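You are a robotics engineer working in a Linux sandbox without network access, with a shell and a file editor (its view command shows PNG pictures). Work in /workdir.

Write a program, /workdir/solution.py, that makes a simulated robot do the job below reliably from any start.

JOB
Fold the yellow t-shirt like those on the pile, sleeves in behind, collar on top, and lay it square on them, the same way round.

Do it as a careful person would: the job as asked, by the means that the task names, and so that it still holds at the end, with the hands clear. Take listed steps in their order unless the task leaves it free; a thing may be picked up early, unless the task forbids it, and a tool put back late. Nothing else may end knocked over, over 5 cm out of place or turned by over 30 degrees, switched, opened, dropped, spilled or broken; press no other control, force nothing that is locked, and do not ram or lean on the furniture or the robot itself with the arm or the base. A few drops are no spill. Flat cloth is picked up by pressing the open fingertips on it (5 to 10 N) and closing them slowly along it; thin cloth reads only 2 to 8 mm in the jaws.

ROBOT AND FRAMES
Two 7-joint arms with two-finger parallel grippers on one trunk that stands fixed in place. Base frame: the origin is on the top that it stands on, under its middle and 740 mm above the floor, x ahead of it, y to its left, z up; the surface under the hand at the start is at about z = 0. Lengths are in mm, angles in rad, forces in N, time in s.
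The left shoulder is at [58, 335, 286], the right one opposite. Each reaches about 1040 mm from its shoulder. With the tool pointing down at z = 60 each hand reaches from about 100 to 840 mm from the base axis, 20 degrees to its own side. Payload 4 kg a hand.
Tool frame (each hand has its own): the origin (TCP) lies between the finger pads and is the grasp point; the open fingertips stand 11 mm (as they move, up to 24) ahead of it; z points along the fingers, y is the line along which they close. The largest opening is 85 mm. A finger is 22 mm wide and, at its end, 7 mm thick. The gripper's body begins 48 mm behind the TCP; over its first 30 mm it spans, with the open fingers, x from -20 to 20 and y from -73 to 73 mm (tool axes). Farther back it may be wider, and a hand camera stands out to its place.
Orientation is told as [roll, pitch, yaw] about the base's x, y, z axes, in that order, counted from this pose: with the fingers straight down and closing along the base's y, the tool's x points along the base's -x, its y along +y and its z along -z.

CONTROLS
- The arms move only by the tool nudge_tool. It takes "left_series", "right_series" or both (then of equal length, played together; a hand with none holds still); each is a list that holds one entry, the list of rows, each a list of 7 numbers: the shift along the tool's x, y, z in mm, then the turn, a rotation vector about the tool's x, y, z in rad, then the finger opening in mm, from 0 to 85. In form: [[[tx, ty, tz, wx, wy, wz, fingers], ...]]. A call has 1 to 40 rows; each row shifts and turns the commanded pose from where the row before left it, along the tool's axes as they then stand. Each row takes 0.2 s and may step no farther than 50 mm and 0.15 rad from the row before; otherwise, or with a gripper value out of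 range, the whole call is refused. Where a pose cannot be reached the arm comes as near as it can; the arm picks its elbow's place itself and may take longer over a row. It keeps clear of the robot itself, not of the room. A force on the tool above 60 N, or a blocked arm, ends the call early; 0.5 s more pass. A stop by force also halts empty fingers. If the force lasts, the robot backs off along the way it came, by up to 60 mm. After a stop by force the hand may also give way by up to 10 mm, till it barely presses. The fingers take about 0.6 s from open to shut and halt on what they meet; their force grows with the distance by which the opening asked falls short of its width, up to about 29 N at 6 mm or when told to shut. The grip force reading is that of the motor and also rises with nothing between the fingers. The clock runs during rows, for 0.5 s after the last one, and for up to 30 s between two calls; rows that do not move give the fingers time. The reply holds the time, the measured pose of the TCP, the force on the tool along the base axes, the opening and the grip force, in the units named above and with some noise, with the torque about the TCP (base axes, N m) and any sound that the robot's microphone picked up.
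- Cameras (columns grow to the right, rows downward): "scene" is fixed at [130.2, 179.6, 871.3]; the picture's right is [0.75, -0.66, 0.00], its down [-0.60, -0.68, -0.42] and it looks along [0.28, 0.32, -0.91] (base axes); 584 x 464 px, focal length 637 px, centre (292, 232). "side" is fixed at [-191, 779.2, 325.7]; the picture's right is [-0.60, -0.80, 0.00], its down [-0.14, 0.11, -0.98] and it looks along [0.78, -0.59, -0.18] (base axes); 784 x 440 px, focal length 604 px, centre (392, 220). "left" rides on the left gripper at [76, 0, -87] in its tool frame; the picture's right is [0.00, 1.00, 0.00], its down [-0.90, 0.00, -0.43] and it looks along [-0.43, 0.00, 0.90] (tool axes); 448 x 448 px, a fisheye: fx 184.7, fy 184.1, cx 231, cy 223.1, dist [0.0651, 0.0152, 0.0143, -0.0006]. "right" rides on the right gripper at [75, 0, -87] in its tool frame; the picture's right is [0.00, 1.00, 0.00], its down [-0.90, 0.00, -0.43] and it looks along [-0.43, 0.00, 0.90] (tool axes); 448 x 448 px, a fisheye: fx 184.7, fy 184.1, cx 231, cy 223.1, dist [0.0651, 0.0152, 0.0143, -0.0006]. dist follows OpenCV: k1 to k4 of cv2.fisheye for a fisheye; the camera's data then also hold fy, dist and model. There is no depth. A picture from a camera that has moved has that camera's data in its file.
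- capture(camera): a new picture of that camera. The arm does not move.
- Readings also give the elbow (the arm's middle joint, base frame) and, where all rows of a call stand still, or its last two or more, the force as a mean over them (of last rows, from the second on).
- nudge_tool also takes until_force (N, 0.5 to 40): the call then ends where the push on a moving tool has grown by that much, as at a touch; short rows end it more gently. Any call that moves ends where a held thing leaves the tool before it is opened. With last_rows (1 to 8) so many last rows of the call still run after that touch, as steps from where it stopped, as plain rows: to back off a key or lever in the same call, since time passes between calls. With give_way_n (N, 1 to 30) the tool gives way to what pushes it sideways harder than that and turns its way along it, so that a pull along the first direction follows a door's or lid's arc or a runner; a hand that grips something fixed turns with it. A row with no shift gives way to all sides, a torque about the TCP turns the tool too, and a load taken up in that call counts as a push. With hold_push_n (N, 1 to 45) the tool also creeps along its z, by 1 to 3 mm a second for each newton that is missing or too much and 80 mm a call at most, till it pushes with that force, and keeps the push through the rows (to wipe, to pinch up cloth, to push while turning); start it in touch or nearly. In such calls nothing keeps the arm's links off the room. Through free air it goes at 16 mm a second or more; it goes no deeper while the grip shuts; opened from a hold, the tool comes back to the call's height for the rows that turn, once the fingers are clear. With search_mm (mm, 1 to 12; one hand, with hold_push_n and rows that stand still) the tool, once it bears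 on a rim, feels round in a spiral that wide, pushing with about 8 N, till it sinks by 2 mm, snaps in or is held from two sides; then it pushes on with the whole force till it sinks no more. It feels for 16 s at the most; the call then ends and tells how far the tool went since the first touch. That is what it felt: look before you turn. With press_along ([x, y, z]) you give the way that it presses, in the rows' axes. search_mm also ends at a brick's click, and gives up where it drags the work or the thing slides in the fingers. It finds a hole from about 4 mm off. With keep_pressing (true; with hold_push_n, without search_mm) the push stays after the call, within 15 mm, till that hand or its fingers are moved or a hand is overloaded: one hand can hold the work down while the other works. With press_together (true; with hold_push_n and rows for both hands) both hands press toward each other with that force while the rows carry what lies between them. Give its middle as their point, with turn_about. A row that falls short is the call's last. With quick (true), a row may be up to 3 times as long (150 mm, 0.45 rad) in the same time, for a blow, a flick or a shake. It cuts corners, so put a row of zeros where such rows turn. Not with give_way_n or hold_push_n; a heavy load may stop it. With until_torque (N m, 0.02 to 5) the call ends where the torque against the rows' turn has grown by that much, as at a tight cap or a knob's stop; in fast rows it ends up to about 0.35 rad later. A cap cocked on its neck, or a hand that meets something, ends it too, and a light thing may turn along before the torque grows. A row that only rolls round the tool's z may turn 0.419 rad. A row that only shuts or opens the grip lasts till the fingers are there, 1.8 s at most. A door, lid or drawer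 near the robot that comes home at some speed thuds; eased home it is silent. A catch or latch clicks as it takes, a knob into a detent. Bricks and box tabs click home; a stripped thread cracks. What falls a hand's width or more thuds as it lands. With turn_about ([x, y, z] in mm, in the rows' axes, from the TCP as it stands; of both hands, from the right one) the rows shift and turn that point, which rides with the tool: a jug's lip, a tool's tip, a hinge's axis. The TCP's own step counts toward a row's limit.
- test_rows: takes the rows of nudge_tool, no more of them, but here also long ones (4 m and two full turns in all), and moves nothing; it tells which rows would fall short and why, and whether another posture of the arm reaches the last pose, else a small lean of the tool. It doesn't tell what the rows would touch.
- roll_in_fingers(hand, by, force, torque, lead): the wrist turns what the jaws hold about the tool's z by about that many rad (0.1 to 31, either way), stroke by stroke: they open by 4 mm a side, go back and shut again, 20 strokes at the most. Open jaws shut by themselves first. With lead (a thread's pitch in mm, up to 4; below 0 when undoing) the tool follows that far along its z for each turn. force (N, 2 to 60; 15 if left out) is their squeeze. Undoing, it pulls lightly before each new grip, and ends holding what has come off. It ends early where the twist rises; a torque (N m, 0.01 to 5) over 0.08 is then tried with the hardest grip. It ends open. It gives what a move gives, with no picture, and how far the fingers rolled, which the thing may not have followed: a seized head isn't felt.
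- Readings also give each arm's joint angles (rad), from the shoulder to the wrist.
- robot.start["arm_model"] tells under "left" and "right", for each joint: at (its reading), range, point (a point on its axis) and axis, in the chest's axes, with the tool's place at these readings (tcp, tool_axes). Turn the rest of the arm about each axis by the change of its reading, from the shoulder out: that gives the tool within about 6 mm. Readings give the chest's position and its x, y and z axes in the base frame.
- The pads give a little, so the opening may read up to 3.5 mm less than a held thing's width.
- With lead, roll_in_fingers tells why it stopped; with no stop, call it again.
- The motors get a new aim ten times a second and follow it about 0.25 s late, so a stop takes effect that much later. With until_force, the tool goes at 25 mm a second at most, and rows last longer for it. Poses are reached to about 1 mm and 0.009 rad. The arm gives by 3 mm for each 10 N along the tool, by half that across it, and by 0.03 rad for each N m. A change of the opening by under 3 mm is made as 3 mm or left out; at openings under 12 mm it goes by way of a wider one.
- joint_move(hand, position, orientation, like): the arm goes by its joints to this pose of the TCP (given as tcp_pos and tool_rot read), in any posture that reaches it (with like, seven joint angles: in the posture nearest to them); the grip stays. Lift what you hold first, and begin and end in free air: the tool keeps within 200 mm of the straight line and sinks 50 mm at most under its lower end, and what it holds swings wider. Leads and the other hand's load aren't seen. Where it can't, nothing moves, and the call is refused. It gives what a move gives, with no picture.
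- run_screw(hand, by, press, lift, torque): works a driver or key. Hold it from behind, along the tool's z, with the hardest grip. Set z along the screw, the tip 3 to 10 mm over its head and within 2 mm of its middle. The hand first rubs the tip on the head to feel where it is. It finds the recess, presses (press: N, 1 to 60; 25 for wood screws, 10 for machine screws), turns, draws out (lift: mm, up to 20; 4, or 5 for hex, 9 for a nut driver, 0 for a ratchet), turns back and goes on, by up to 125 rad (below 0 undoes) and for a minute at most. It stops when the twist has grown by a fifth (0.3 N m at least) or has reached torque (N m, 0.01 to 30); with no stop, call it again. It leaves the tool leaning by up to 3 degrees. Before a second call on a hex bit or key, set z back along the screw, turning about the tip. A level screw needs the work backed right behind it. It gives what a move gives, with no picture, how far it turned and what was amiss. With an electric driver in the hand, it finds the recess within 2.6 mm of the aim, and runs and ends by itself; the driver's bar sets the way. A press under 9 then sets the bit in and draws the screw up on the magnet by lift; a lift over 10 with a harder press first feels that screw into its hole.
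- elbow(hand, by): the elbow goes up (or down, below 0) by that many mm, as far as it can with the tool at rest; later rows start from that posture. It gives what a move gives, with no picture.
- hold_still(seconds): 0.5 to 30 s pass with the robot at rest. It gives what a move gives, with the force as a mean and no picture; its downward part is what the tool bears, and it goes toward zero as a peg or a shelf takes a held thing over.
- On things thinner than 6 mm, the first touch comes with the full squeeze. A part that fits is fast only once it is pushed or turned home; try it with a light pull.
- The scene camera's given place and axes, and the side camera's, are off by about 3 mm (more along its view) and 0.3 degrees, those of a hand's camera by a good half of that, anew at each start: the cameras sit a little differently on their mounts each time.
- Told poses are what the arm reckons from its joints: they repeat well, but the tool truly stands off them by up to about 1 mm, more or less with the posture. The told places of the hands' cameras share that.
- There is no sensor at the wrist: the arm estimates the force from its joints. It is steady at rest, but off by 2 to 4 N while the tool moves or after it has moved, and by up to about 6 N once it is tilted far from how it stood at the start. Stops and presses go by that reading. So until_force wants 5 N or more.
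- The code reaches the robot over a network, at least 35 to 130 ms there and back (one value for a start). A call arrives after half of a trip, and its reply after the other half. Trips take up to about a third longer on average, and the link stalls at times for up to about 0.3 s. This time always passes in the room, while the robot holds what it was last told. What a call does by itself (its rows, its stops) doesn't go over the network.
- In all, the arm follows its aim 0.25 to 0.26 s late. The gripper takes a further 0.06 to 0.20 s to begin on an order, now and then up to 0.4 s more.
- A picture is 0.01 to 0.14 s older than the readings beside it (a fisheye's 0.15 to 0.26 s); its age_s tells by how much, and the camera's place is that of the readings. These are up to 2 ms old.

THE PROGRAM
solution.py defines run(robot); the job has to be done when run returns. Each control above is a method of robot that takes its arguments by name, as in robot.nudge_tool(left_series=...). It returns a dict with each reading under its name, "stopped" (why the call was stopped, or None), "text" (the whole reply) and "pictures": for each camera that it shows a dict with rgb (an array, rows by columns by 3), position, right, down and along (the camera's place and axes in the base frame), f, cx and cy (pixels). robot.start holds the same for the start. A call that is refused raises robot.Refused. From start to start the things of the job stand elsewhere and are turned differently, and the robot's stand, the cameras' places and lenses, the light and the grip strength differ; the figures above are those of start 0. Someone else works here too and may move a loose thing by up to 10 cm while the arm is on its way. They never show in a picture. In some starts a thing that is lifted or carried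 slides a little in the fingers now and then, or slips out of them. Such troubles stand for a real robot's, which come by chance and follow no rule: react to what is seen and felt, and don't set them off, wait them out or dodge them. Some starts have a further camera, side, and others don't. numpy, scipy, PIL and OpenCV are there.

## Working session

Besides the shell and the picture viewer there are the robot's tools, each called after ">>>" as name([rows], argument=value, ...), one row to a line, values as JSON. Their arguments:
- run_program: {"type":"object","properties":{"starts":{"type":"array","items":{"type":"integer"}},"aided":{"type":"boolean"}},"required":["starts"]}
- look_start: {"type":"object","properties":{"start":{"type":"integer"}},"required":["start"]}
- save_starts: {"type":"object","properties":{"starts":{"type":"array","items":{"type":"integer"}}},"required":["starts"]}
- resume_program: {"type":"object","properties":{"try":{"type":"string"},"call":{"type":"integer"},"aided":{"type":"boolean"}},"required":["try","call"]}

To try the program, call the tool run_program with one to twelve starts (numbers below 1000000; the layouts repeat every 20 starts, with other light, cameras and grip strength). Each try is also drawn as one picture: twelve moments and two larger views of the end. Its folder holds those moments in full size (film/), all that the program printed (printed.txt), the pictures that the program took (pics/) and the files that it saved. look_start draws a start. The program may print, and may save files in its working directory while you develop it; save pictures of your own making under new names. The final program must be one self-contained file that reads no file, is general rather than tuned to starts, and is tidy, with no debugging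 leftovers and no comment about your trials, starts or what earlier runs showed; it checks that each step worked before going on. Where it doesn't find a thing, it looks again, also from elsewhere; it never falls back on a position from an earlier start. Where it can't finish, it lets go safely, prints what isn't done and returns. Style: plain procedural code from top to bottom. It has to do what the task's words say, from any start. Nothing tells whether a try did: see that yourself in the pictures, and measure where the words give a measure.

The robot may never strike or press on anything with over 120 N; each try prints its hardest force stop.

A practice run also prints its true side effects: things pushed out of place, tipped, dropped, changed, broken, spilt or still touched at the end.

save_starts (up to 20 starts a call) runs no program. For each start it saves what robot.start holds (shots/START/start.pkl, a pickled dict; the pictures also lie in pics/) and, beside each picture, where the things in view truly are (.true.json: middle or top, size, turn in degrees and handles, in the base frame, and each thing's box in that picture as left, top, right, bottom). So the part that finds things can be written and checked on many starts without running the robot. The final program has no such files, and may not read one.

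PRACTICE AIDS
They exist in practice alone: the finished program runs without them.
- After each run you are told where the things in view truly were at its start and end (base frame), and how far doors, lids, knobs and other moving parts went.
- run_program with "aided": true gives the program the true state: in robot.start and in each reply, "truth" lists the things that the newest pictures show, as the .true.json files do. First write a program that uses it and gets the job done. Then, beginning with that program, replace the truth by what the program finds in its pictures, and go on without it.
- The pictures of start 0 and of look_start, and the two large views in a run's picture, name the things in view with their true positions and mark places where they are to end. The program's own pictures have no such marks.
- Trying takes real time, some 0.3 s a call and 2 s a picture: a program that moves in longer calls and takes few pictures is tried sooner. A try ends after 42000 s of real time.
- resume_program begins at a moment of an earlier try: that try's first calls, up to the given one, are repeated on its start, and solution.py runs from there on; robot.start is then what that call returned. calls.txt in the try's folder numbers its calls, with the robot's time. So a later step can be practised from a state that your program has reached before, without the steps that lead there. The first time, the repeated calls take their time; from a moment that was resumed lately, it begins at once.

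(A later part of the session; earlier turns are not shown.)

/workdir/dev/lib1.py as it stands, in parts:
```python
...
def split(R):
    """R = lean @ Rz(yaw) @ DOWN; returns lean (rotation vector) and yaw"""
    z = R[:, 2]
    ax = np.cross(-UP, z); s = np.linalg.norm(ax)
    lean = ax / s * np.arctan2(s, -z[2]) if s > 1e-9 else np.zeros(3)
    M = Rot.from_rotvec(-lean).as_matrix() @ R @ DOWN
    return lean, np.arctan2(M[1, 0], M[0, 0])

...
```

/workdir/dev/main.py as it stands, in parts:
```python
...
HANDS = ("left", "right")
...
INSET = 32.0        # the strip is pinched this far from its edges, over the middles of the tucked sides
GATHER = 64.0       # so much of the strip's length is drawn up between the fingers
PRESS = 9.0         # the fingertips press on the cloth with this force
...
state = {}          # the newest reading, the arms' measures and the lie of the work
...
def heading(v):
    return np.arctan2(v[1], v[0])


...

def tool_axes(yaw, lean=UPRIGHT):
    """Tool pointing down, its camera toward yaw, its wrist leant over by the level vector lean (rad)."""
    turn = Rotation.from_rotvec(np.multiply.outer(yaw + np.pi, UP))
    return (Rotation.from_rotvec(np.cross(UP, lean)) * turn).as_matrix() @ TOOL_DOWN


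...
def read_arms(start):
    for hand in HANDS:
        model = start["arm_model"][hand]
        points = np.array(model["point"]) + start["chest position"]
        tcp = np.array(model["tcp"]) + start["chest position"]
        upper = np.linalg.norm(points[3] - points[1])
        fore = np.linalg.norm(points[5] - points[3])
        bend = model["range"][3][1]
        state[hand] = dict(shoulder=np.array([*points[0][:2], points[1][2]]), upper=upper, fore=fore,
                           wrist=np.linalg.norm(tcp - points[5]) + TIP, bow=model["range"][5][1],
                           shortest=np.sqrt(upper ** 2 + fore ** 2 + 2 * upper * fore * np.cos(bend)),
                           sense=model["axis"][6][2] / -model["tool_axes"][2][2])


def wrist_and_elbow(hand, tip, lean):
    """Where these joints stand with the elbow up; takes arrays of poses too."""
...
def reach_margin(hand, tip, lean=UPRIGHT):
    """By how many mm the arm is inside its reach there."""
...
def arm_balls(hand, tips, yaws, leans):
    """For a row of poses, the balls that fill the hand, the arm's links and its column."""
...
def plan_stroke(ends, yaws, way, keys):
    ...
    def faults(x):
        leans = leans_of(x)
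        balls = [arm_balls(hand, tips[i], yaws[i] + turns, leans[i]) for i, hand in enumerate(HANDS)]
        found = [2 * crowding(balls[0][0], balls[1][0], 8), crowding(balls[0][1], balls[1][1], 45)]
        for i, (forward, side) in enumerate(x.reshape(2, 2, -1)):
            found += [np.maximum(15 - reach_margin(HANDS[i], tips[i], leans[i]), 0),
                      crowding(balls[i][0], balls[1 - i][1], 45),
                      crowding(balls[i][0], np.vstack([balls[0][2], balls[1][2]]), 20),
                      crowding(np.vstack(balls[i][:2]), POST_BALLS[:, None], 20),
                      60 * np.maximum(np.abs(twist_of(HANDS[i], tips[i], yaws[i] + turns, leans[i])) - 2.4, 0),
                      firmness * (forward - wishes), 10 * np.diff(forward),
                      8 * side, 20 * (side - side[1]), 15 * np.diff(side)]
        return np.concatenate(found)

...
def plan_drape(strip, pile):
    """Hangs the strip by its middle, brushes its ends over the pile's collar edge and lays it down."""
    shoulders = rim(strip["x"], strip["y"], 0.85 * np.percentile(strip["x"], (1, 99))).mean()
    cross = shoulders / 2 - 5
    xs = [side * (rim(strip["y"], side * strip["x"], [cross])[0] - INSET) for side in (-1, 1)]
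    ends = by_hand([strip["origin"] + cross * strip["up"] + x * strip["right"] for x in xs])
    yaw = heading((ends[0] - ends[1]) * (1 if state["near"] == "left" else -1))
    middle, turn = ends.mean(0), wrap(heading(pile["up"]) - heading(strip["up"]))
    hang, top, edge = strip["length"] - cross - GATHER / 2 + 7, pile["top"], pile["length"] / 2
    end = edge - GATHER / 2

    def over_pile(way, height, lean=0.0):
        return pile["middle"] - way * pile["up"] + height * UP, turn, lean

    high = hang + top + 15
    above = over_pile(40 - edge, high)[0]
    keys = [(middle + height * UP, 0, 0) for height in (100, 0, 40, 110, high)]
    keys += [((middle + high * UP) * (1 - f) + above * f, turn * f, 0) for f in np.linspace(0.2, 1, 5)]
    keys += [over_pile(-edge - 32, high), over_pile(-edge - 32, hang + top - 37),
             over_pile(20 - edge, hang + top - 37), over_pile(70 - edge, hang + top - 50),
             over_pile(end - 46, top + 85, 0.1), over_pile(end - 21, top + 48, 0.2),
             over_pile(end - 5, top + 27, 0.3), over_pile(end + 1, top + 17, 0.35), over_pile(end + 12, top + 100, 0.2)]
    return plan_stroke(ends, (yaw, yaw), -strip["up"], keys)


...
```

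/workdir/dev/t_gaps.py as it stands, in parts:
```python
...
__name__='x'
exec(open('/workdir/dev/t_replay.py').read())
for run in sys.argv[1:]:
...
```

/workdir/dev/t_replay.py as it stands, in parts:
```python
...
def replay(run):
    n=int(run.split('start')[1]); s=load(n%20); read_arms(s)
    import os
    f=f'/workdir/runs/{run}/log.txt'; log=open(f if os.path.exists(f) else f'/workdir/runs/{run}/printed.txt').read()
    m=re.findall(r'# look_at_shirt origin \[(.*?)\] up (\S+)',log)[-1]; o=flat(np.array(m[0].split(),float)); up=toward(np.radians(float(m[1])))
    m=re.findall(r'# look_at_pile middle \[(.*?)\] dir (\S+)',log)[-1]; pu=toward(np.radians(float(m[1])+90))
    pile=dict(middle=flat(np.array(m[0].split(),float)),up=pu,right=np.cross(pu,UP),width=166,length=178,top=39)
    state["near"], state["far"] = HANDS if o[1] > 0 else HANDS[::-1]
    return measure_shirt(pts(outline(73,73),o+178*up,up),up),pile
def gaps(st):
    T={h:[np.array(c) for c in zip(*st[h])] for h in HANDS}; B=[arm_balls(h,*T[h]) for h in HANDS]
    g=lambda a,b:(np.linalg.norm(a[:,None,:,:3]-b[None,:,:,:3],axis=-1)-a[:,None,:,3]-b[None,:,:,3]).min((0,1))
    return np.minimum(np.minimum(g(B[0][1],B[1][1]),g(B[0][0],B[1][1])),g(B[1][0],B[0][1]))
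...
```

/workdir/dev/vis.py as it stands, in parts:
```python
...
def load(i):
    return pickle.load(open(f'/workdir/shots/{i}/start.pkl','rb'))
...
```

```bash
cd /workdir; python dev/flap2.py 020_start160 020_start165 020_start169 020_start174 020_start170 020_start177 020_start179 020_start166 020_start180 020_start185 020_start173 2>&1 | tail -40; python dev/true_outline.py f.png 020_start160 020_start165 020_start169 020_start174 020_start170 020_start177 020_start179 020_start166 020_start180 020_start185 020_start173; grep -h '!!' runs/020_start170/log.txt runs/020_start174/log.txt
```

```text
020 160           | L edge 68 flapw  45 inset 34 lean 0.41 w 7.3 sleeve  20 hem  32 out  10 | R edge 76 flapw  47 inset 38 lean 0.26 w 6.9 sleeve  32 hem   1 out   5
020 165           | L edge 72 flapw  41 inset 32 lean 0.31 w 7.7 sleeve  -7 hem  22 out  -1 | R edge 73 flapw  49 inset 39 lean 0.34 w 8.4 sleeve  11 hem   0 out  -6
020 169           | L edge 77 flapw  37 inset 34 lean 0.39 w 7.2 sleeve  30 hem  72 out  13 | R edge 70 flapw  50 inset 39 lean 0.26 w 6.8 sleeve  14 hem -16 out   2
020 174           | L edge 70 flapw  51 inset 33 lean 0.35 w 6.8 sleeve  48 hem  18 out  17 | R edge 77 flapw  48 inset 37 lean 0.29 w 6.8 sleeve  35 hem   1 out   4
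020 170 GATHER=78 | L edge 75 flapw  55 inset 35 lean 0.46 w 8.3 sleeve   4 hem  18 out  -6 | R edge 71 flapw  48 inset 37 lean 0.19 w 7.5 sleeve   8 hem  -1 out  -1
020 177 GATHER=78 | L edge 71 flapw  45 inset 32 lean 0.23 w 9.0 sleeve   7 hem  -0 out   6 | R edge 83 flapw  44 inset 40 lean 0.36 w 7.4 sleeve  31 hem  -7 out -10
020 179 GATHER=78 | L edge 72 flapw  46 inset 32 lean 0.33 w 7.8 sleeve  11 hem   1 out  -2 | R edge 76 flapw  45 inset 39 lean 0.30 w 8.4 sleeve  44 hem   7 out  -4
020 166 GATHER=78 | L edge 64 flapw  48 inset 33 lean 0.32 w 9.9 sleeve   3 hem  -3 out  -2 | R edge 78 flapw  58 inset 38 lean 0.34 w 8.4 sleeve   1 hem  10 out -11
020 180 GATHER=64 INSET=27 | L edge 71 flapw  47 inset 29 lean 0.37 w 8.6 sleeve  -4 hem  24 out  -5 | R edge 73 flapw  54 inset 32 lean 0.23 w 7.2 sleeve  50 hem   3 out  -1
020 185 GATHER=64 INSET=27 | L edge 82 flapw  43 inset 28 lean 0.25 w 7.7 sleeve  29 hem  15 out   3 | R edge 69 flapw  53 inset 35 lean 0.28 w 8.8 sleeve  21 hem  16 out  13
020 173 GATHER=64 INSET=27 | L edge 73 flapw  48 inset 28 lean 0.33 w 8.1 sleeve   4 hem  11 out  -4 | R edge 70 flapw  49 inset 33 lean 0.26 w 7.8 sleeve  24 hem  -2 out   5
start160  L [72 80 85 94 95] R [70 69 79 86 85] | L+14 R+5 T+3 B+4 182x185 top 74 mid [0, -9] neck [6, 80] own [[-61, 66], [27, 60], [-26, 31], [16, 48]]
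start165  L [67 74 79 83 84] R [69 67 71 75 74] | L+3 R-6 T+8 B-6 160x180 top 74 mid [0, -3] neck [4, 85] own [[-50, 78], [29, 79], [-47, 28], [36, 18]]
start169  L [ 64  80  92 101  86] R [77 80 85 87 86] | L+20 R+5 T+7 B-2 188x183 top 79 mid [1, -10] neck [7, 84] own [[-103, 42], [7, 58], [-37, 36], [18, 36]]
start174  L [70 75 86 99 96] R [69 77 81 86 86] | L+20 R+5 T+3 B+2 188x183 top 72 mid [-3, -10] neck [-2, 80] own [[-36, 59], [26, 56], [-18, 41], [-4, 61]]
start170 GATHER=78 L [67 70 76 79 79] R [73 74 79 80 81] | L-2 R-1 T+7 B-2 161x183 top 71 mid [2, -9] neck [5, 83] own [[-32, 60], [22, 60], [-44, 19], [42, 29]]
start177 GATHER=78 L [80 82 86 90 92] R [67 65 64 64 59] | L+10 R-15 T+5 B-4 158x179 top 76 mid [-7, -8] neck [-13, 80] own [[-29, 61], [23, 68], [-24, 34], [26, 13]]
start179 GATHER=78 L [67 74 79 80 80] R [77 80 84 83 76] | L-1 R+2 T+3 B+3 164x184 top 76 mid [3, -11] neck [-4, 79] own [[-24, 53], [42, 66], [-8, 37], [41, 18]]
start166 GATHER=78 L [73 75 82 80 84] R [68 66 64 66 67] | L+2 R-14 T+10 B-4 151x184 top 71 mid [-4, -5] neck [-8, 84] own [[-18, 64], [20, 74], [-59, 26], [35, 25]]
start180 GATHER=64 INSET=27 L [69 70 72 80 68] R [72 75 79 82 82] | L+0 R+2 T+2 B+9 165x189 top 72 mid [4, -12] neck [9, 80] own [[-47, 63], [25, 58], [-7, 32], [51, 11]]
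start185 GATHER=64 INSET=27 L [66 65 73 81 84] R [76 81 87 93 98] | L+3 R+18 T+9 B-7 183x180 top 73 mid [8, -2] neck [15, 86] own [[-39, 65], [44, 69], [-22, 46], [19, 49]]
start173 GATHER=64 INSET=27 L [68 71 73 78 82] R [69 74 80 86 86] | L+0 R+5 T+7 B-1 169x184 top 71 mid [4, -5] neck [8, 83] own [[-33, 70], [22, 68], [-36, 48], [42, 30]]
    !! [162] right hand out of reach, approached as far as the arm can: row 2 (row 2: the arm would meet the robot's body; short by 23.0 mm and 0.035 rad)
    !! [180] left hand out of reach, approached as far as the arm can: row 5 (row 5: the arm would meet the robot's body; short by 23.0 mm and 0.035 rad)
```

```bash
cd /workdir; cat dev/t_plan4.py | head -30; grep -v '^T' runs/020_start171/log.txt | sed -n '/look_at_pile/,$p' | tail -n +1 | cut -c1-220 | sed -n '/take_hold/,$p' | awk '/# follow \(True, 10/{f=1} f' | head -24
```

```text
import sys, time; sys.path.insert(0,'/workdir/dev')
import numpy as np
from vis import load, truth
exec(open('/workdir/dev/main.py').read())
def pts(poly,c,up):
    g=np.zeros((600,600),np.uint8); cv2.fillPoly(g,[np.array(poly).astype(np.int32)+300],1); yy,xx=np.nonzero(g[::2,::2]); x=xx*2-300.; y=yy*2-300.
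    return c+np.outer(x,np.cross(up,UP))+np.outer(y,up)
H=np.array([(133,-178),(133,25),(170,8),(213,80),(133,132),(47,174),(25,164),(0,162)])
def outline(l,r):
    a=H.copy(); a[:,0]=np.minimum(a[:,0],r); b=H[::-1].copy(); b[:,0]=-np.minimum(b[:,0],l)
    for p,e in((a,r),(b,l)):
        if e<133: p[(np.abs(p[:,0])==e)&(p[:,1]>0),1]=174-(e-47)*0.49
    return np.vstack([a,b])
def report(tag,st,verbose=False):
    T={h:[np.array(c) for c in zip(*st[h])] for h in HANDS}; B=[arm_balls(h,*T[h]) for h in HANDS]
    gap=lambda a,b:(np.linalg.norm(a[:,None,:,:3]-b[None,:,:,:3],axis=-1)-a[:,None,:,3]-b[None,:,:,3]).min()
    s=f'  {tag}: hands {gap(B[0][0],B[1][0]):.0f} arms {gap(B[0][1],B[1][1]):.0f}'
    for h in (state['near'],state['far']):
        i=HANDS.index(h); bar=np.array([unit(a-b) for a,b in zip(T[state['near']][0],T[state['far']][0])]); side=np.sum(T[h][2]*bar,1)
        way=np.cross(bar,UP); way*=np.sign((T[h][0][-2]-T[h][0][-5])@way[-2]); fw=np.sum(T[h][2]*way,1)
        tw=[abs(twist_of(h,*p)) for p in st[h]]
        s+=f' | reach {reach_margin(h,T[h][0],T[h][2]).min():.0f} arm {gap(B[i][0],np.vstack([*B[1-i][1:],B[i][2]])):.0f} post {gap(np.vstack(B[i][:2]),POST_BALLS[:,None]):.0f} side {side[1]:.2f}>{side[-2]:.2f} fw {fw[-2]:.2f} tw {max(tw):.1f}'
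    print(s)
for i in map(int,sys.argv[1:] or range(20)):
    s=load(i); read_arms(s); T=truth(i)
    sh=T['yellow t-shirt']; c=flat(sh['centre']); sign=np.sign(c[1])
    state["near"], state["far"] = HANDS if sign > 0 else HANDS[::-1]
    A,Bp=unit((1, sign, 0)), unit((1, -sign, 0)); state['along']=table_direction([s['pictures'][n] for n in ('scene',*HANDS)],c)
    up=unit(flat(sh['neck'])-c)
    p=T.get('folded blue t-shirt') or dict(centre=[111,145,30],yaw=143)
# follow (True, 10, [7.2, 8.4])
[146.6] move<follow<lay_on_pile real 1152 | l [213, 155, 58] y-1.01 l0.50 Fz10.3 w7.2 q137=-0.2,-0.4,1.5 | r [283, 107, 50] y-0.93 l0.48 Fz-3.9 w8.8 q137=0.9,0.1,-1.5
[147.6] move<follow<lay_on_pile real 1176 | l [218, 153, 55] y-1.05 l0.45 Fz-1.8 w7.2 q137=-0.1,-0.4,1.4 | r [295, 114, 51] y-0.95 l0.43 Fz4.4 w6.8 q137=0.9,0.2,-1.6
    !! [148] stopped in row 2 (left hand): the force on the tool passed its limit at 75 N (the readings are from after the stop) (hand on the other arm); the commanded pose is now the measured one
# follow (True, 17, [7.2, 6.8])
# has_moved True
[149.3] move<follow<lay_on_pile real 1203 | l [202, 144, 76] y-1.01 l0.40 Fz-1.9 w7.2 q137=0.1,-0.4,1.2 | r [279, 102, 61] y-0.98 l0.40 Fz0.9 w6.8 q137=1.0,0.1,-1.5
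    !! [149] stopped in row 5 (left hand): the force on the tool passed its limit at 68 N (the readings are from after the stop) (hand on the other arm); the commanded pose is now the measured one
[150.7] move<follow<lay_on_pile real 1221 | l [205, 141, 85] y-1.00 l0.36 Fz-3.2 w7.2 q137=0.1,-0.3,1.1 | r [282, 99, 68] y-0.96 l0.35 Fz1.5 w6.8 q137=1.0,0.2,-1.5
    !! [151] stopped in row 2 (right hand): the force on the tool passed its limit at 66 N (the readings are from after the stop) (hand on the other arm); the commanded pose is now the measured one
[153.6] move<follow<lay_on_pile real 1259 | l [180, 133, 123] y-0.87 l0.12 Fz-0.2 w7.2 q137=0.7,-0.4,-0.3 | r [239, 69, 121] y-0.88 l0.38 Fz1.5 w6.5 q137=1.0,0.1,-1.4
[154.7] move<follow<lay_on_pile real 1274 | l [161, 114, 145] y-0.88 l0.26 Fz-0.9 w7.2 q137=0.9,-0.6,-0.8 | r [213, 49, 144] y-0.89 l0.34 Fz0.0 w6.5 q137=1.0,0.1,-1.5
[155.8] move<follow<lay_on_pile real 1288 | l [137, 94, 210] y-0.89 l0.31 Fz-1.2 w7.2 q137=0.9,-0.4,-0.5 | r [190, 32, 210] y-0.88 l0.34 Fz1.9 w6.5 q137=1.0,0.1,-1.6
[157.9] move<follow<lay_on_pile real 1312 | l [190, 29, 209] y-0.82 l0.31 Fz-0.5 w7.2 q137=0.8,-0.4,-0.6 | r [246, -31, 209] y-0.81 l0.34 Fz1.7 w6.5 q137=0.8,0.2,-1.3
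[159.4] move<follow<lay_on_pile real 1330 | l [241, -38, 208] y-0.74 l0.30 Fz-1.6 w7.2 q137=0.9,-0.4,-0.8 | r [301, -93, 209] y-0.74 l0.33 Fz0.9 w6.5 q137=0.7,0.2,-1.0
[160.7] move<follow<lay_on_pile real 1346 | l [292, -105, 209] y-0.66 l0.31 Fz-2.3 w7.2 q137=0.9,-0.4,-0.8 | r [358, -156, 209] y-0.66 l0.33 Fz2.7 w6.5 q137=0.5,0.3,-0.7
[162.8] move<follow<lay_on_pile real 1368 | l [346, -172, 210] y-0.59 l0.31 Fz-0.2 w7.2 q137=1.0,-0.3,-0.8 | r [412, -216, 209] y-0.59 l0.34 Fz2.9 w6.5 q137=0.4,0.3,-0.5
[164.4] move<follow<lay_on_pile real 1386 | l [395, -239, 209] y-0.52 l0.30 Fz-1.3 w7.2 q137=1.0,-0.3,-0.8 | r [468, -280, 210] y-0.51 l0.33 Fz0.9 w6.5 q137=0.2,0.4,-0.3
# follow (True, 4, [7.2, 6.5])
# glimpse_pile middle [202.  94.] dir -230.7 size 166 178 top 37
[178.5] move<follow<lay_on_pile real 1528 | l [82, 49, 209] y-0.88 l0.30 Fz-1.0 w7.2 q137=0.9,-0.8,-0.9 | r [134, -14, 210] y-0.88 l0.34 Fz-0.4 w6.5 q137=1.0,0.0,-1.6
# follow (True, 10, [7.2, 6.5])
[183.4] move<follow<lay_on_pile real 1594 | l [212, 156, 56] y-1.02 l0.50 Fz8.3 w7.2 q137=-0.4,-0.8,0.9 | r [285, 107, 49] y-0.94 l0.47 Fz-7.1 w6.5 q137=0.9,0.1,-1.5
[184.4] move<follow<lay_on_pile real 1613 | l [222, 161, 53] y-0.99 l0.45 Fz-0.5 w7.2 q137=-0.4,-0.7,0.9 | r [305, 135, 50] y-0.97 l0.40 Fz10.0 w6.5 q137=0.9,0.2,-1.6
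```

View /workdir/pics/f.png

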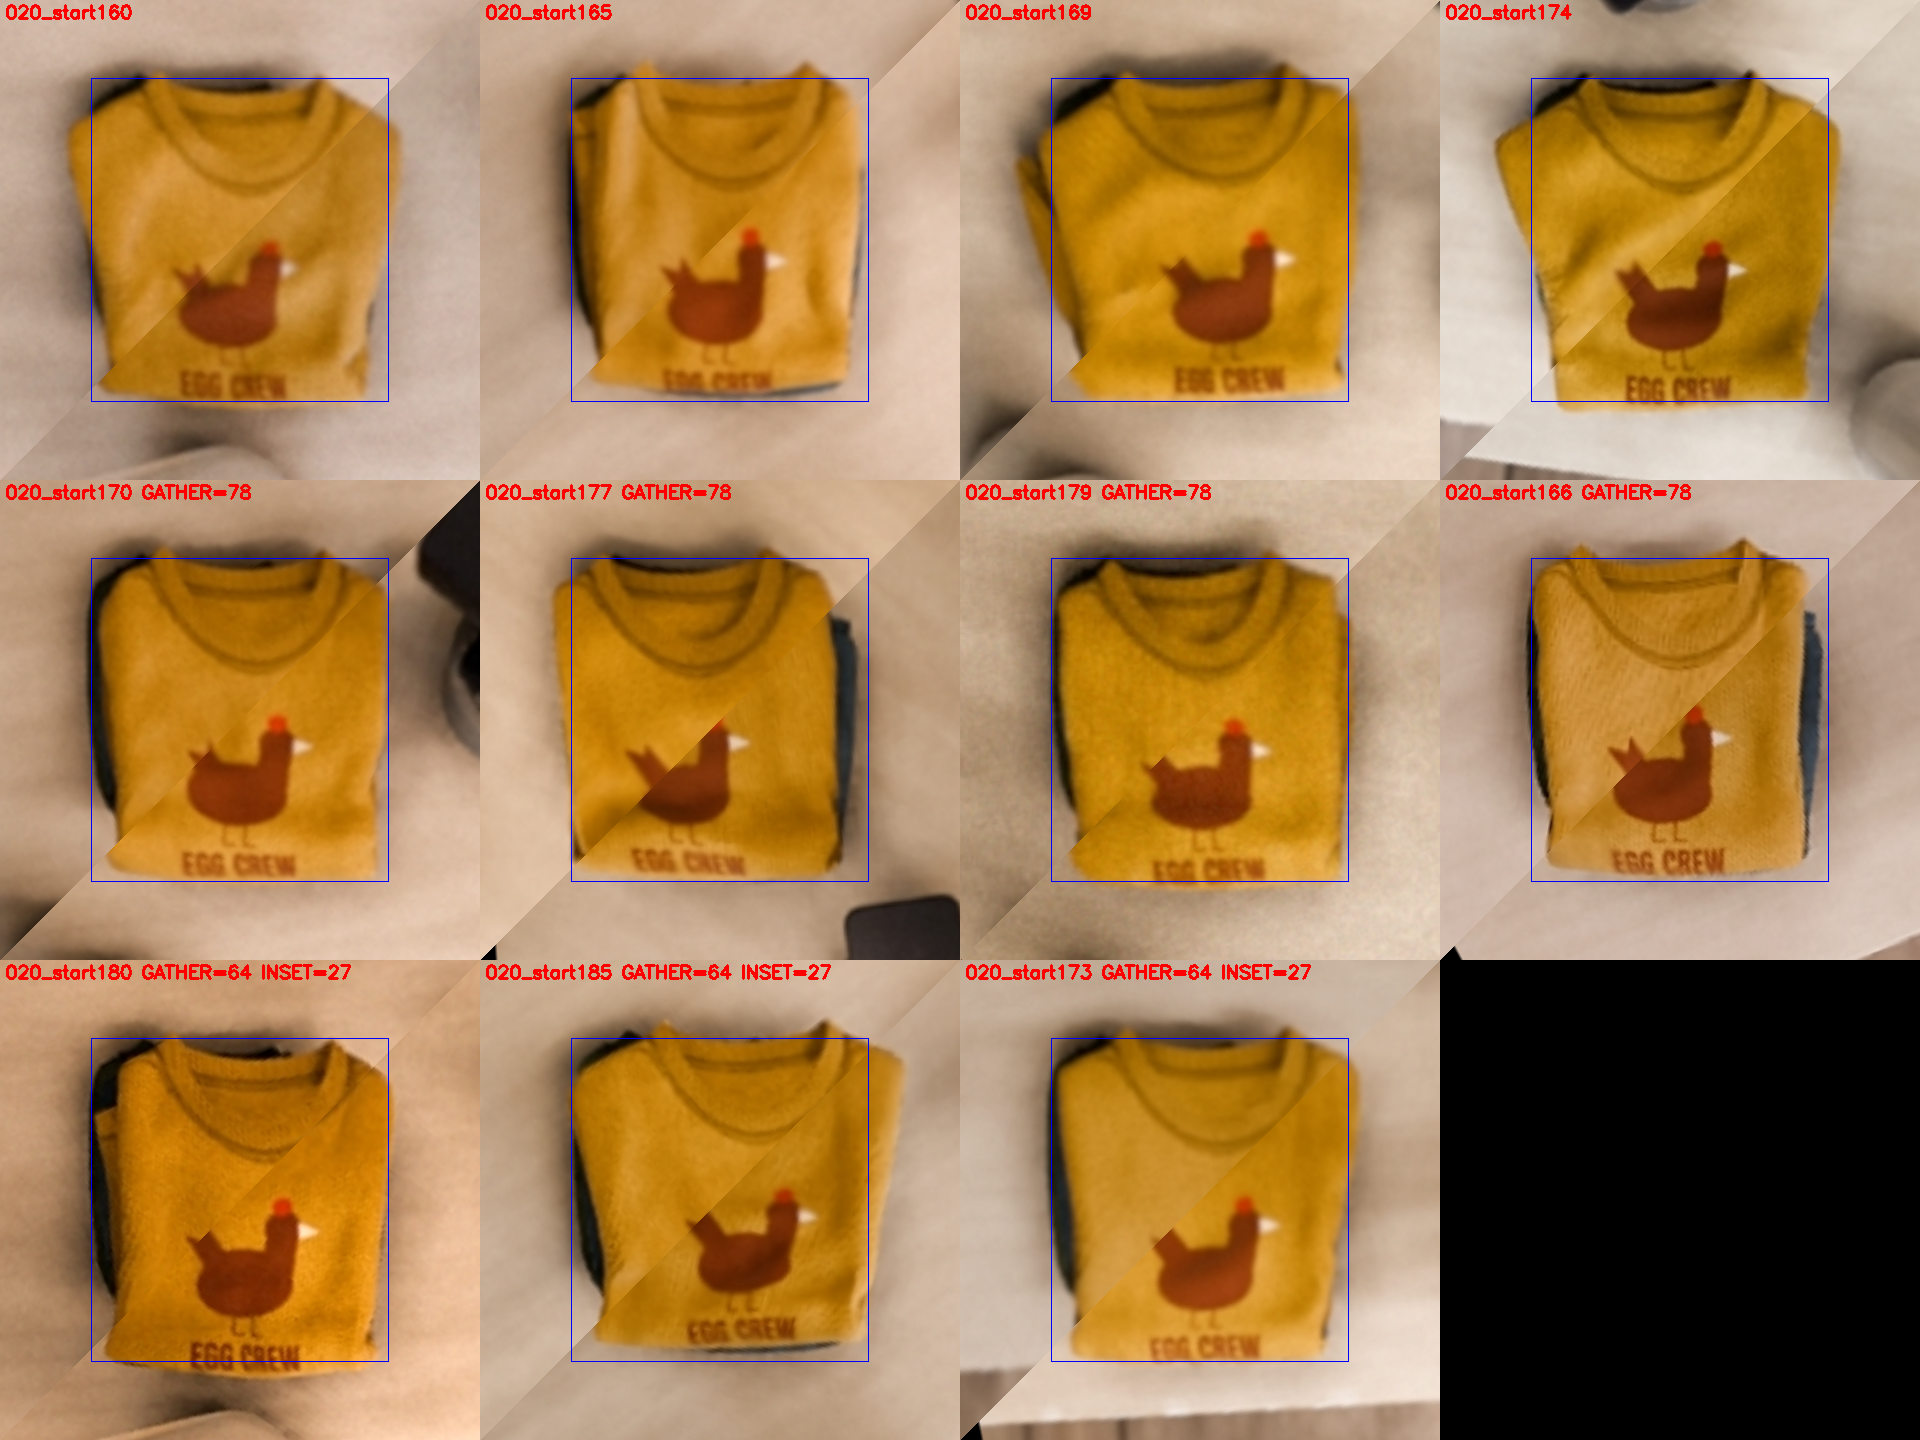

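```bash
cd /workdir; cp dev/main.py dev/old/main_020.py; sed -i 's/^GATHER = 64.0 /GATHER = 78.0 /' dev/main.py; cat > dev/t_end.py <<'E'
import sys; sys.path.insert(0,'/workdir/dev')
__name__='x'
exec(open('/workdir/dev/t_replay.py').read())
def first(run):
    n=int(run.split('start')[1]); s=load(n%20); read_arms(s)
    log=open(f'/workdir/runs/{run}/log.txt').read()
    return replay(run)
for run in sys.argv[1:]:
    strip,pile=replay(run); st=plan_drape(strip,pile); G=gaps(st)
    print(run,'pile',pile['middle'].round(),np.degrees(heading(pile['up'])).round(),'shoulders',[state[h]['shoulder'].round() for h in HANDS], {k:np.round(v,2) for k,v in state['left'].items()})
    T={h:[np.array(c) for c in zip(*st[h])] for h in HANDS}; B=[arm_balls(h,*T[h]) for h in HANDS]
    g=lambda a,b:(np.linalg.norm(a[:,None,:,:3]-b[None,:,:,:3],axis=-1)-a[:,None,:,3]-b[None,:,:,3]).min((0,1))
    H=g(B[0][0],B[1][0])
    for k in range(1,len(G)):
        o=f'{k:2d}'
        for h in HANDS:
            tip,yaw,lean=st[h][k]; w,e=wrist_and_elbow(h,tip,lean); d=w-state[h]['shoulder']
            o+=f' | {h[0]} {tip.round().astype(int)} lean {lean[:2].round(2)} reach {reach_margin(h,tip,lean):3.0f} wr {np.hypot(*d[:2]):3.0f}/{d[2]:3.0f} bear {heading(d):.2f}'
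        print(o,'gap %.0f hands %.0f'%(G[k],H[k]))
E
python dev/t_end.py 020_start171; python - <<'E'
import pickle,numpy as np
s=pickle.load(open('/workdir/shots/11/start.pkl','rb'))
m=s['arm_model']['left']
for k in m: print(k,np.round(m[k],2).tolist())
E
```

```text
020_start171 pile [202.  94.   0.] -141.0 shoulders [array([ 60., 330., 286.]), array([  60., -330.,  286.])] {'shoulder': array([ 60. , 330. , 285.6]), 'upper': np.float64(420.75), 'fore': np.float64(314.41), 'wrist': np.float64(333.5), 'bow': np.float64(2.04), 'shortest': np.float64(243.22), 'sense': np.float64(-1.0)}
 1 | l [ 392 -241    0] lean [-0.25  0.14] reach 153 wr 581/ 35 bear -1.12 | r [ 462 -280    0] lean [ 0.32 -0.18] reach 212 wr 506/ 25 bear -0.02 gap 104 hands 8
 2 | l [ 392 -241   40] lean [-0.26  0.14] reach 150 wr 580/ 73 bear -1.13 | r [ 462 -280   40] lean [ 0.32 -0.17] reach 196 wr 505/ 67 bear -0.01 gap 90 hands 8
 3 | l [ 392 -241  110] lean [-0.28  0.12] reach 134 wr 584/143 bear -1.14 | r [ 462 -280  110] lean [ 0.32 -0.14] reach 162 wr 506/138 bear 0.01 gap 70 hands 8
 4 | l [ 392 -241  206] lean [-0.29  0.09] reach  98 wr 591/239 bear -1.16 | r [ 462 -280  206] lean [ 0.32 -0.11] reach 112 wr 507/236 bear 0.03 gap 47 hands 8
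 5 | l [ 341 -173  207] lean [-0.27  0.14] reach 183 wr 498/239 bear -1.17 | r [ 408 -218  207] lean [ 0.31 -0.16] reach 134 wr 452/234 bear 0.13 gap 105 hands 8
 6 | l [ 290 -106  206] lean [-0.25  0.17] reach 231 wr 410/240 bear -1.20 | r [ 353 -156  206] lean [ 0.29 -0.2 ] reach 156 wr 403/234 bear 0.27 gap 152 hands 8
 7 | l [240 -39 206] lean [-0.23  0.18] reach 161 wr 326/240 bear -1.25 | r [299 -93 206] lean [ 0.28 -0.22] reach 175 wr 368/234 bear 0.46 gap 166 hands 8
 8 | l [189  27 206] lean [-0.22  0.2 ] reach  98 wr 243/240 bear -1.34 | r [244 -31 206] lean [ 0.26 -0.24] reach 176 wr 348/234 bear 0.69 gap 165 hands 8
 9 | l [139  94 206] lean [-0.21  0.22] reach  48 wr 166/240 bear -1.50 | r [189  32 206] lean [ 0.24 -0.26] reach 175 wr 347/234 bear 0.93 gap 165 hands 8
10 | l [ 83  48 206] lean [-0.21  0.22] reach  79 wr 216/240 bear -1.78 | r [134 -14 206] lean [ 0.24 -0.26] reach 119 wr 277/234 bear 0.99 gap 166 hands 8
11 | l [ 83  48 154] lean [-0.22  0.2 ] reach  47 wr 221/188 bear -1.79 | r [134 -14 154] lean [ 0.25 -0.25] reach  92 wr 282/182 bear 0.99 gap 165 hands 8
12 | l [123  81 154] lean [-0.24  0.16] reach  29 wr 197/188 bear -1.65 | r [174  19 154] lean [ 0.27 -0.22] reach 145 wr 342/182 bear 0.94 gap 161 hands 8
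13 | l [162 113 142] lean [-0.26  0.09] reach  15 wr 188/177 bear -1.48 | r [213  51 142] lean [ 0.28 -0.19] reach 192 wr 400/170 bear 0.91 gap 154 hands 8
14 | l [180 127 124] lean [-0.19  0.04] reach  15 wr 198/165 bear -1.29 | r [230  66 124] lean [ 0.34 -0.14] reach 212 wr 448/149 bear 0.89 gap 146 hands 8
15 | l [199 143  87] lean [0.28 0.37] reach  15 wr 238/ 99 bear -0.28 | r [250  81  87] lean [ 0.31 -0.18] reach 230 wr 459/114 bear 0.88 gap 143 hands 8
16 | l [211 153  66] lean [0.3  0.43] reach  15 wr 249/ 69 bear -0.16 | r [262  92  66] lean [ 0.36 -0.14] reach 219 wr 494/ 89 bear 0.87 gap 146 hands 8
17 | l [216 157  56] lean [0.29 0.44] reach  15 wr 251/ 58 bear -0.13 | r [267  95  56] lean [ 0.37 -0.15] reach 221 wr 499/ 78 bear 0.86 gap 149 hands 10
18 | l [225 164 139] lean [0.12 0.41] reach  15 wr 205/157 bear -0.16 | r [275 102 139] lean [ 0.35 -0.18] reach 191 wr 496/162 bear 0.85 gap 160 hands 8
at [0.89, 0.44, 0.02, 1.23, -0.01, 1.47, 2.27]
range [[-3.05, 3.05], [-2.2, 2.2], [-3.05, 3.05], [0.03, 2.53], [-3.05, 3.05], [-2.04, 2.04], [-3.05, 3.05]]
point [[60.0, 330.0, -128.3], [64.2, 333.4, 0.0], [125.0, 268.6, 190.8], [176.0, 195.6, 381.5], [305.3, 33.2, 361.4], [373.3, -47.3, 351.1], [373.3, -47.5, 183.7]]
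axis [[0.0, 0.0, -1.0], [0.78, 0.63, 0.0], [0.27, -0.33, 0.91], [0.76, 0.65, 0.01], [0.64, -0.76, -0.1], [0.76, 0.65, 0.0], [0.0, -0.0, -1.0]]Traceback (most recent call last):
  File "<stdin>", line 4, in <module>
    return _wrapfunc(a, 'round', decimals=decimals, out=out)
    return _wrapit(obj, method, *args, **kwds)
    result = getattr(arr, method)(*args, **kwds)
numpy._core._exceptions._UFuncOutputCastingError: Cannot cast ufunc 'multiply' output from dtype('float64') to dtype('bool') with casting rule 'same_kind'
```

```bash
cd /workdir; ls runs/020_start171 runs/020_start171/film; grep -n "" runs/020_start171/calls.txt | sed -n 70,100p | cut -c1-200; python dev/mkresume.py 020_start171; cat dev/wrap_resume.py dev/exp.py dev/mkresume.py
```

```text
runs/020_start171:
calls.txt
film
film.png
log.txt
pics
printed.txt
solution.py

runs/020_start171/film:
00_0s.png
01_6s.png
02_37s.png
03_58s.png
04_75s.png
05_100s.png
06_120s.png
07_156s.png
08_178s.png
09_199s.png
10_254s.png
11_255s.png
70:70 102.9 s capture
71:71 113.1 s nudge_tool
72:72 116.4 s nudge_tool
73:73 118.7 s nudge_tool
74:74 120.3 s nudge_tool
75:75 120.4 s capture
76:76 120.5 s capture
77:77 120.5 s capture
78:78 121.5 s nudge_tool
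79:79 132.0 s nudge_tool
80:80 133.1 s nudge_tool
81:81 133.9 s nudge_tool
82:82 133.9 s capture
83:83 141.2 s nudge_tool
84:84 141.3 s capture
85:85 146.6 s nudge_tool
86:86 147.6 s nudge_tool
87:87 147.7 s capture
88:88 147.7 s capture
89:89 147.8 s capture
90:90 149.3 s nudge_tool
91:91 150.7 s nudge_tool
92:92 153.6 s nudge_tool
93:93 154.7 s nudge_tool
94:94 155.8 s nudge_tool
95:95 157.9 s nudge_tool
96:96 159.4 s nudge_tool
97:97 160.7 s nudge_tool
98:98 162.8 s nudge_tool
99:99 164.4 s nudge_tool
100:100 164.4 s capture
020_start171 ['62', '90.2', 's', 'nudge_tool']

def run(robot):
    name = _os.path.basename(_os.getcwd())
    k, n = int(name[:3]), int(name.split('start')[1].split('_')[0])
    par = _EXP.get(k, {})
    _out('# PAR', ' '.join('%s=%s' % kv for kv in par.items()) or 'base')
    globals().update(par)
    d = _RESUME[n]
    for h in HANDS:
        state[h] = {k: np.array(v) if isinstance(v, list) else v for k, v in d['arms'][h].items()}
    keep(robot.hold_still(seconds=0.5))
    sign = np.sign(d['place'][1])
    state['near'], state['far'] = HANDS if sign > 0 else HANDS[::-1]
    state['along'] = unit((1, sign, 0))
    _side(robot)
    strip = look_at_shirt(robot, np.array(d['place']), np.array(d['up']))
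    park(robot, state['near'])
    pile = lay_on_pile(robot, strip, look_at_pile(robot, np.array(d['pile']), d['height']))
    print(par, misfit(robot, pile).round())
_EXP = {16: {}, 17: dict(GATHER=64.0), 18: dict(GATHER=64.0, PRESS=10.0), 19: dict(GATHER=44.0, INSET=24.0)}
import sys, re, pickle, json, numpy as np
sys.path.insert(0,'/workdir/dev')
import main as b
from vis import load
# prints the resume call and writes the set-up of each run into dev/resume_data.py
data={}
for run in sys.argv[1:]:
    n=int(run.split('start')[1]); L=open(f'/workdir/runs/{run}/log.txt').read().split('\n')
    i=[k for k,l in enumerate(L) if '] move<let_go<fold_sides' in l][-1]; t=float(L[i][1:L[i].index(']')])
    calls=[l.split() for l in open(f'/workdir/runs/{run}/calls.txt')]
    call=min((c for c in calls if c[0].isdigit()),key=lambda c:abs(float(c[1])-t))
    m=re.match(r'# look_at_shirt origin \[(.*?)\] up (\S+)',[l for l in L[i:] if l.startswith('# look_at_shirt')][0])
    o=b.flat(np.array(m[1].split(),float)); up=b.toward(np.radians(float(m[2])))
    p=re.findall(r'# look_at_pile middle \[(.*?)\] dir \S+ size \S+ \S+ top (\S+)','\n'.join(L))[0]
    b.read_arms(load(n%20))
    data[n]=dict(place=(o+175*up).tolist(),up=up.tolist(),pile=[*map(float,p[0].split()),0],height=float(p[1])-8,
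                 arms={h:{k:(v.tolist() if hasattr(v,'tolist') else v) for k,v in b.state[h].items()} for h in b.HANDS})
    print(run,call)
open('/workdir/dev/resume_data.py','w').write('_RESUME = '+repr(data)+'\n')
```

```bash
cd /workdir; python - <<'E'
s=open('dev/main.py').read()
old='''            found += [np.maximum(15 - reach_margin(HANDS[i], tips[i], leans[i]), 0),
'''
new='''            found += [np.maximum(25 - reach_margin(HANDS[i], tips[i], leans[i]), 0),
                      np.maximum(25 - reach_margin(HANDS[i], halfway(tips[i]), halfway(leans[i])), 0),
'''
assert old in s
s=s.replace(old,new)
old='''def tool_axes(yaw'''
new='''def halfway(rows):
    return (rows[:-1] + rows[1:]) / 2


def tool_axes(yaw'''
s=s.replace(old,new,1)
open('dev/main.py','w').write(s)
E
python dev/t_end.py 020_start171 020_start174; ls runs | awk -F start '{print $2%20, $0}' | sort -n | awk '$1==11||$1==4||$1==14||$1==15||$1==18' | tr '\n' ' '
```

```text
020_start171 pile [202.  94.   0.] -141.0 shoulders [array([ 60., 330., 286.]), array([  60., -330.,  286.])] {'shoulder': array([ 60. , 330. , 285.6]), 'upper': np.float64(420.75), 'fore': np.float64(314.41), 'wrist': np.float64(333.5), 'bow': np.float64(2.04), 'shortest': np.float64(243.22), 'sense': np.float64(-1.0)}
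 1 | l [ 392 -241    0] lean [-0.21  0.12] reach 141 wr 593/ 38 bear -1.11 | r [ 462 -280    0] lean [ 0.36 -0.21] reach 199 wr 519/ 20 bear -0.03 gap 98 hands 8
 2 | l [ 392 -241   40] lean [-0.24  0.11] reach 138 wr 593/ 77 bear -1.13 | r [ 462 -280   40] lean [ 0.36 -0.17] reach 185 wr 517/ 62 bear -0.01 gap 81 hands 8
 3 | l [ 392 -241  110] lean [-0.25  0.09] reach 122 wr 595/146 bear -1.14 | r [ 462 -280  110] lean [ 0.36 -0.15] reach 153 wr 518/133 bear -0.00 gap 64 hands 8
 4 | l [ 392 -241  206] lean [-0.25  0.09] reach  91 wr 596/243 bear -1.14 | r [ 462 -280  206] lean [ 0.36 -0.15] reach 103 wr 518/230 bear 0.00 gap 48 hands 8
 5 | l [ 341 -173  207] lean [-0.24  0.11] reach 171 wr 509/243 bear -1.16 | r [ 408 -218  207] lean [ 0.34 -0.18] reach 126 wr 463/230 bear 0.12 gap 97 hands 8
 6 | l [ 290 -106  206] lean [-0.23  0.13] reach 235 wr 421/243 bear -1.20 | r [ 353 -156  206] lean [ 0.33 -0.21] reach 149 wr 413/230 bear 0.26 gap 142 hands 8
 7 | l [240 -39 206] lean [-0.22  0.16] reach 171 wr 336/243 bear -1.24 | r [299 -93 206] lean [ 0.31 -0.24] reach 171 wr 374/230 bear 0.44 gap 168 hands 8
 8 | l [189  27 206] lean [-0.2   0.18] reach 107 wr 253/243 bear -1.32 | r [244 -31 206] lean [ 0.28 -0.26] reach 175 wr 350/230 bear 0.66 gap 168 hands 8
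 9 | l [139  94 206] lean [-0.19  0.19] reach  56 wr 175/243 bear -1.48 | r [189  32 206] lean [ 0.27 -0.28] reach 172 wr 346/230 bear 0.90 gap 168 hands 8
10 | l [ 83  48 206] lean [-0.2   0.18] reach  89 wr 227/243 bear -1.76 | r [134 -14 206] lean [ 0.27 -0.27] reach 119 wr 279/230 bear 0.95 gap 168 hands 8
11 | l [ 83  48 154] lean [-0.21  0.16] reach  58 wr 233/191 bear -1.77 | r [134 -14 154] lean [ 0.28 -0.26] reach  92 wr 285/178 bear 0.95 gap 166 hands 8
12 | l [123  81 154] lean [-0.21  0.13] reach  38 wr 206/192 bear -1.61 | r [174  19 154] lean [ 0.3  -0.24] reach 144 wr 344/177 bear 0.90 gap 163 hands 8
13 | l [162 113 142] lean [-0.19  0.07] reach  25 wr 197/182 bear -1.38 | r [213  51 142] lean [ 0.35 -0.2 ] reach 200 wr 412/163 bear 0.87 gap 156 hands 8
14 | l [180 127 124] lean [-0.07  0.04] reach  30 wr 213/171 bear -1.10 | r [230  66 124] lean [ 0.46 -0.13] reach 185 wr 476/135 bear 0.84 gap 147 hands 8
15 | l [199 143  87] lean [0.1  0.08] reach  25 wr 233/132 bear -0.75 | r [250  81  87] lean [ 0.63 -0.07] reach 148 wr 548/ 71 bear 0.79 gap 135 hands 7
16 | l [211 153  66] lean [0.37 0.39] reach  40 wr 275/ 67 bear -0.19 | r [262  92  66] lean [ 0.44 -0.17] reach 208 wr 501/ 78 bear 0.82 gap 148 hands 8
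17 | l [216 157  56] lean [0.33 0.45] reach  25 wr 263/ 54 bear -0.12 | r [267  95  56] lean [ 0.43 -0.14] reach 205 wr 514/ 71 bear 0.83 gap 150 hands 8
18 | l [225 164 139] lean [0.2  0.42] reach  34 wr 232/151 bear -0.13 | r [275 102 139] lean [ 0.38 -0.18] reach 184 wr 504/158 bear 0.84 gap 157 hands 8
4 011_start24 4 014_start124 11 002_start11 11 003_start11 11 011_start31 11 020_start171 14 009_start14 14 011_start34 14 014_start134 14 015_start154 14 020_start174 15 008_start15 15 012_start55 15 013_start115 15 013_start75 15 013_start95 18 012_start58 18 015_start158 Traceback (most recent call last):
  File "/workdir/dev/t_end.py", line 9, in <module>
    strip,pile=replay(run); st=plan_drape(strip,pile); G=gaps(st)
               ~~~~~~^^^^^
  File "<string>", line 12, in replay
  File "<string>", line 10, in outline
IndexError: too many indices for array: array is 1-dimensional, but 2 were indexed
```

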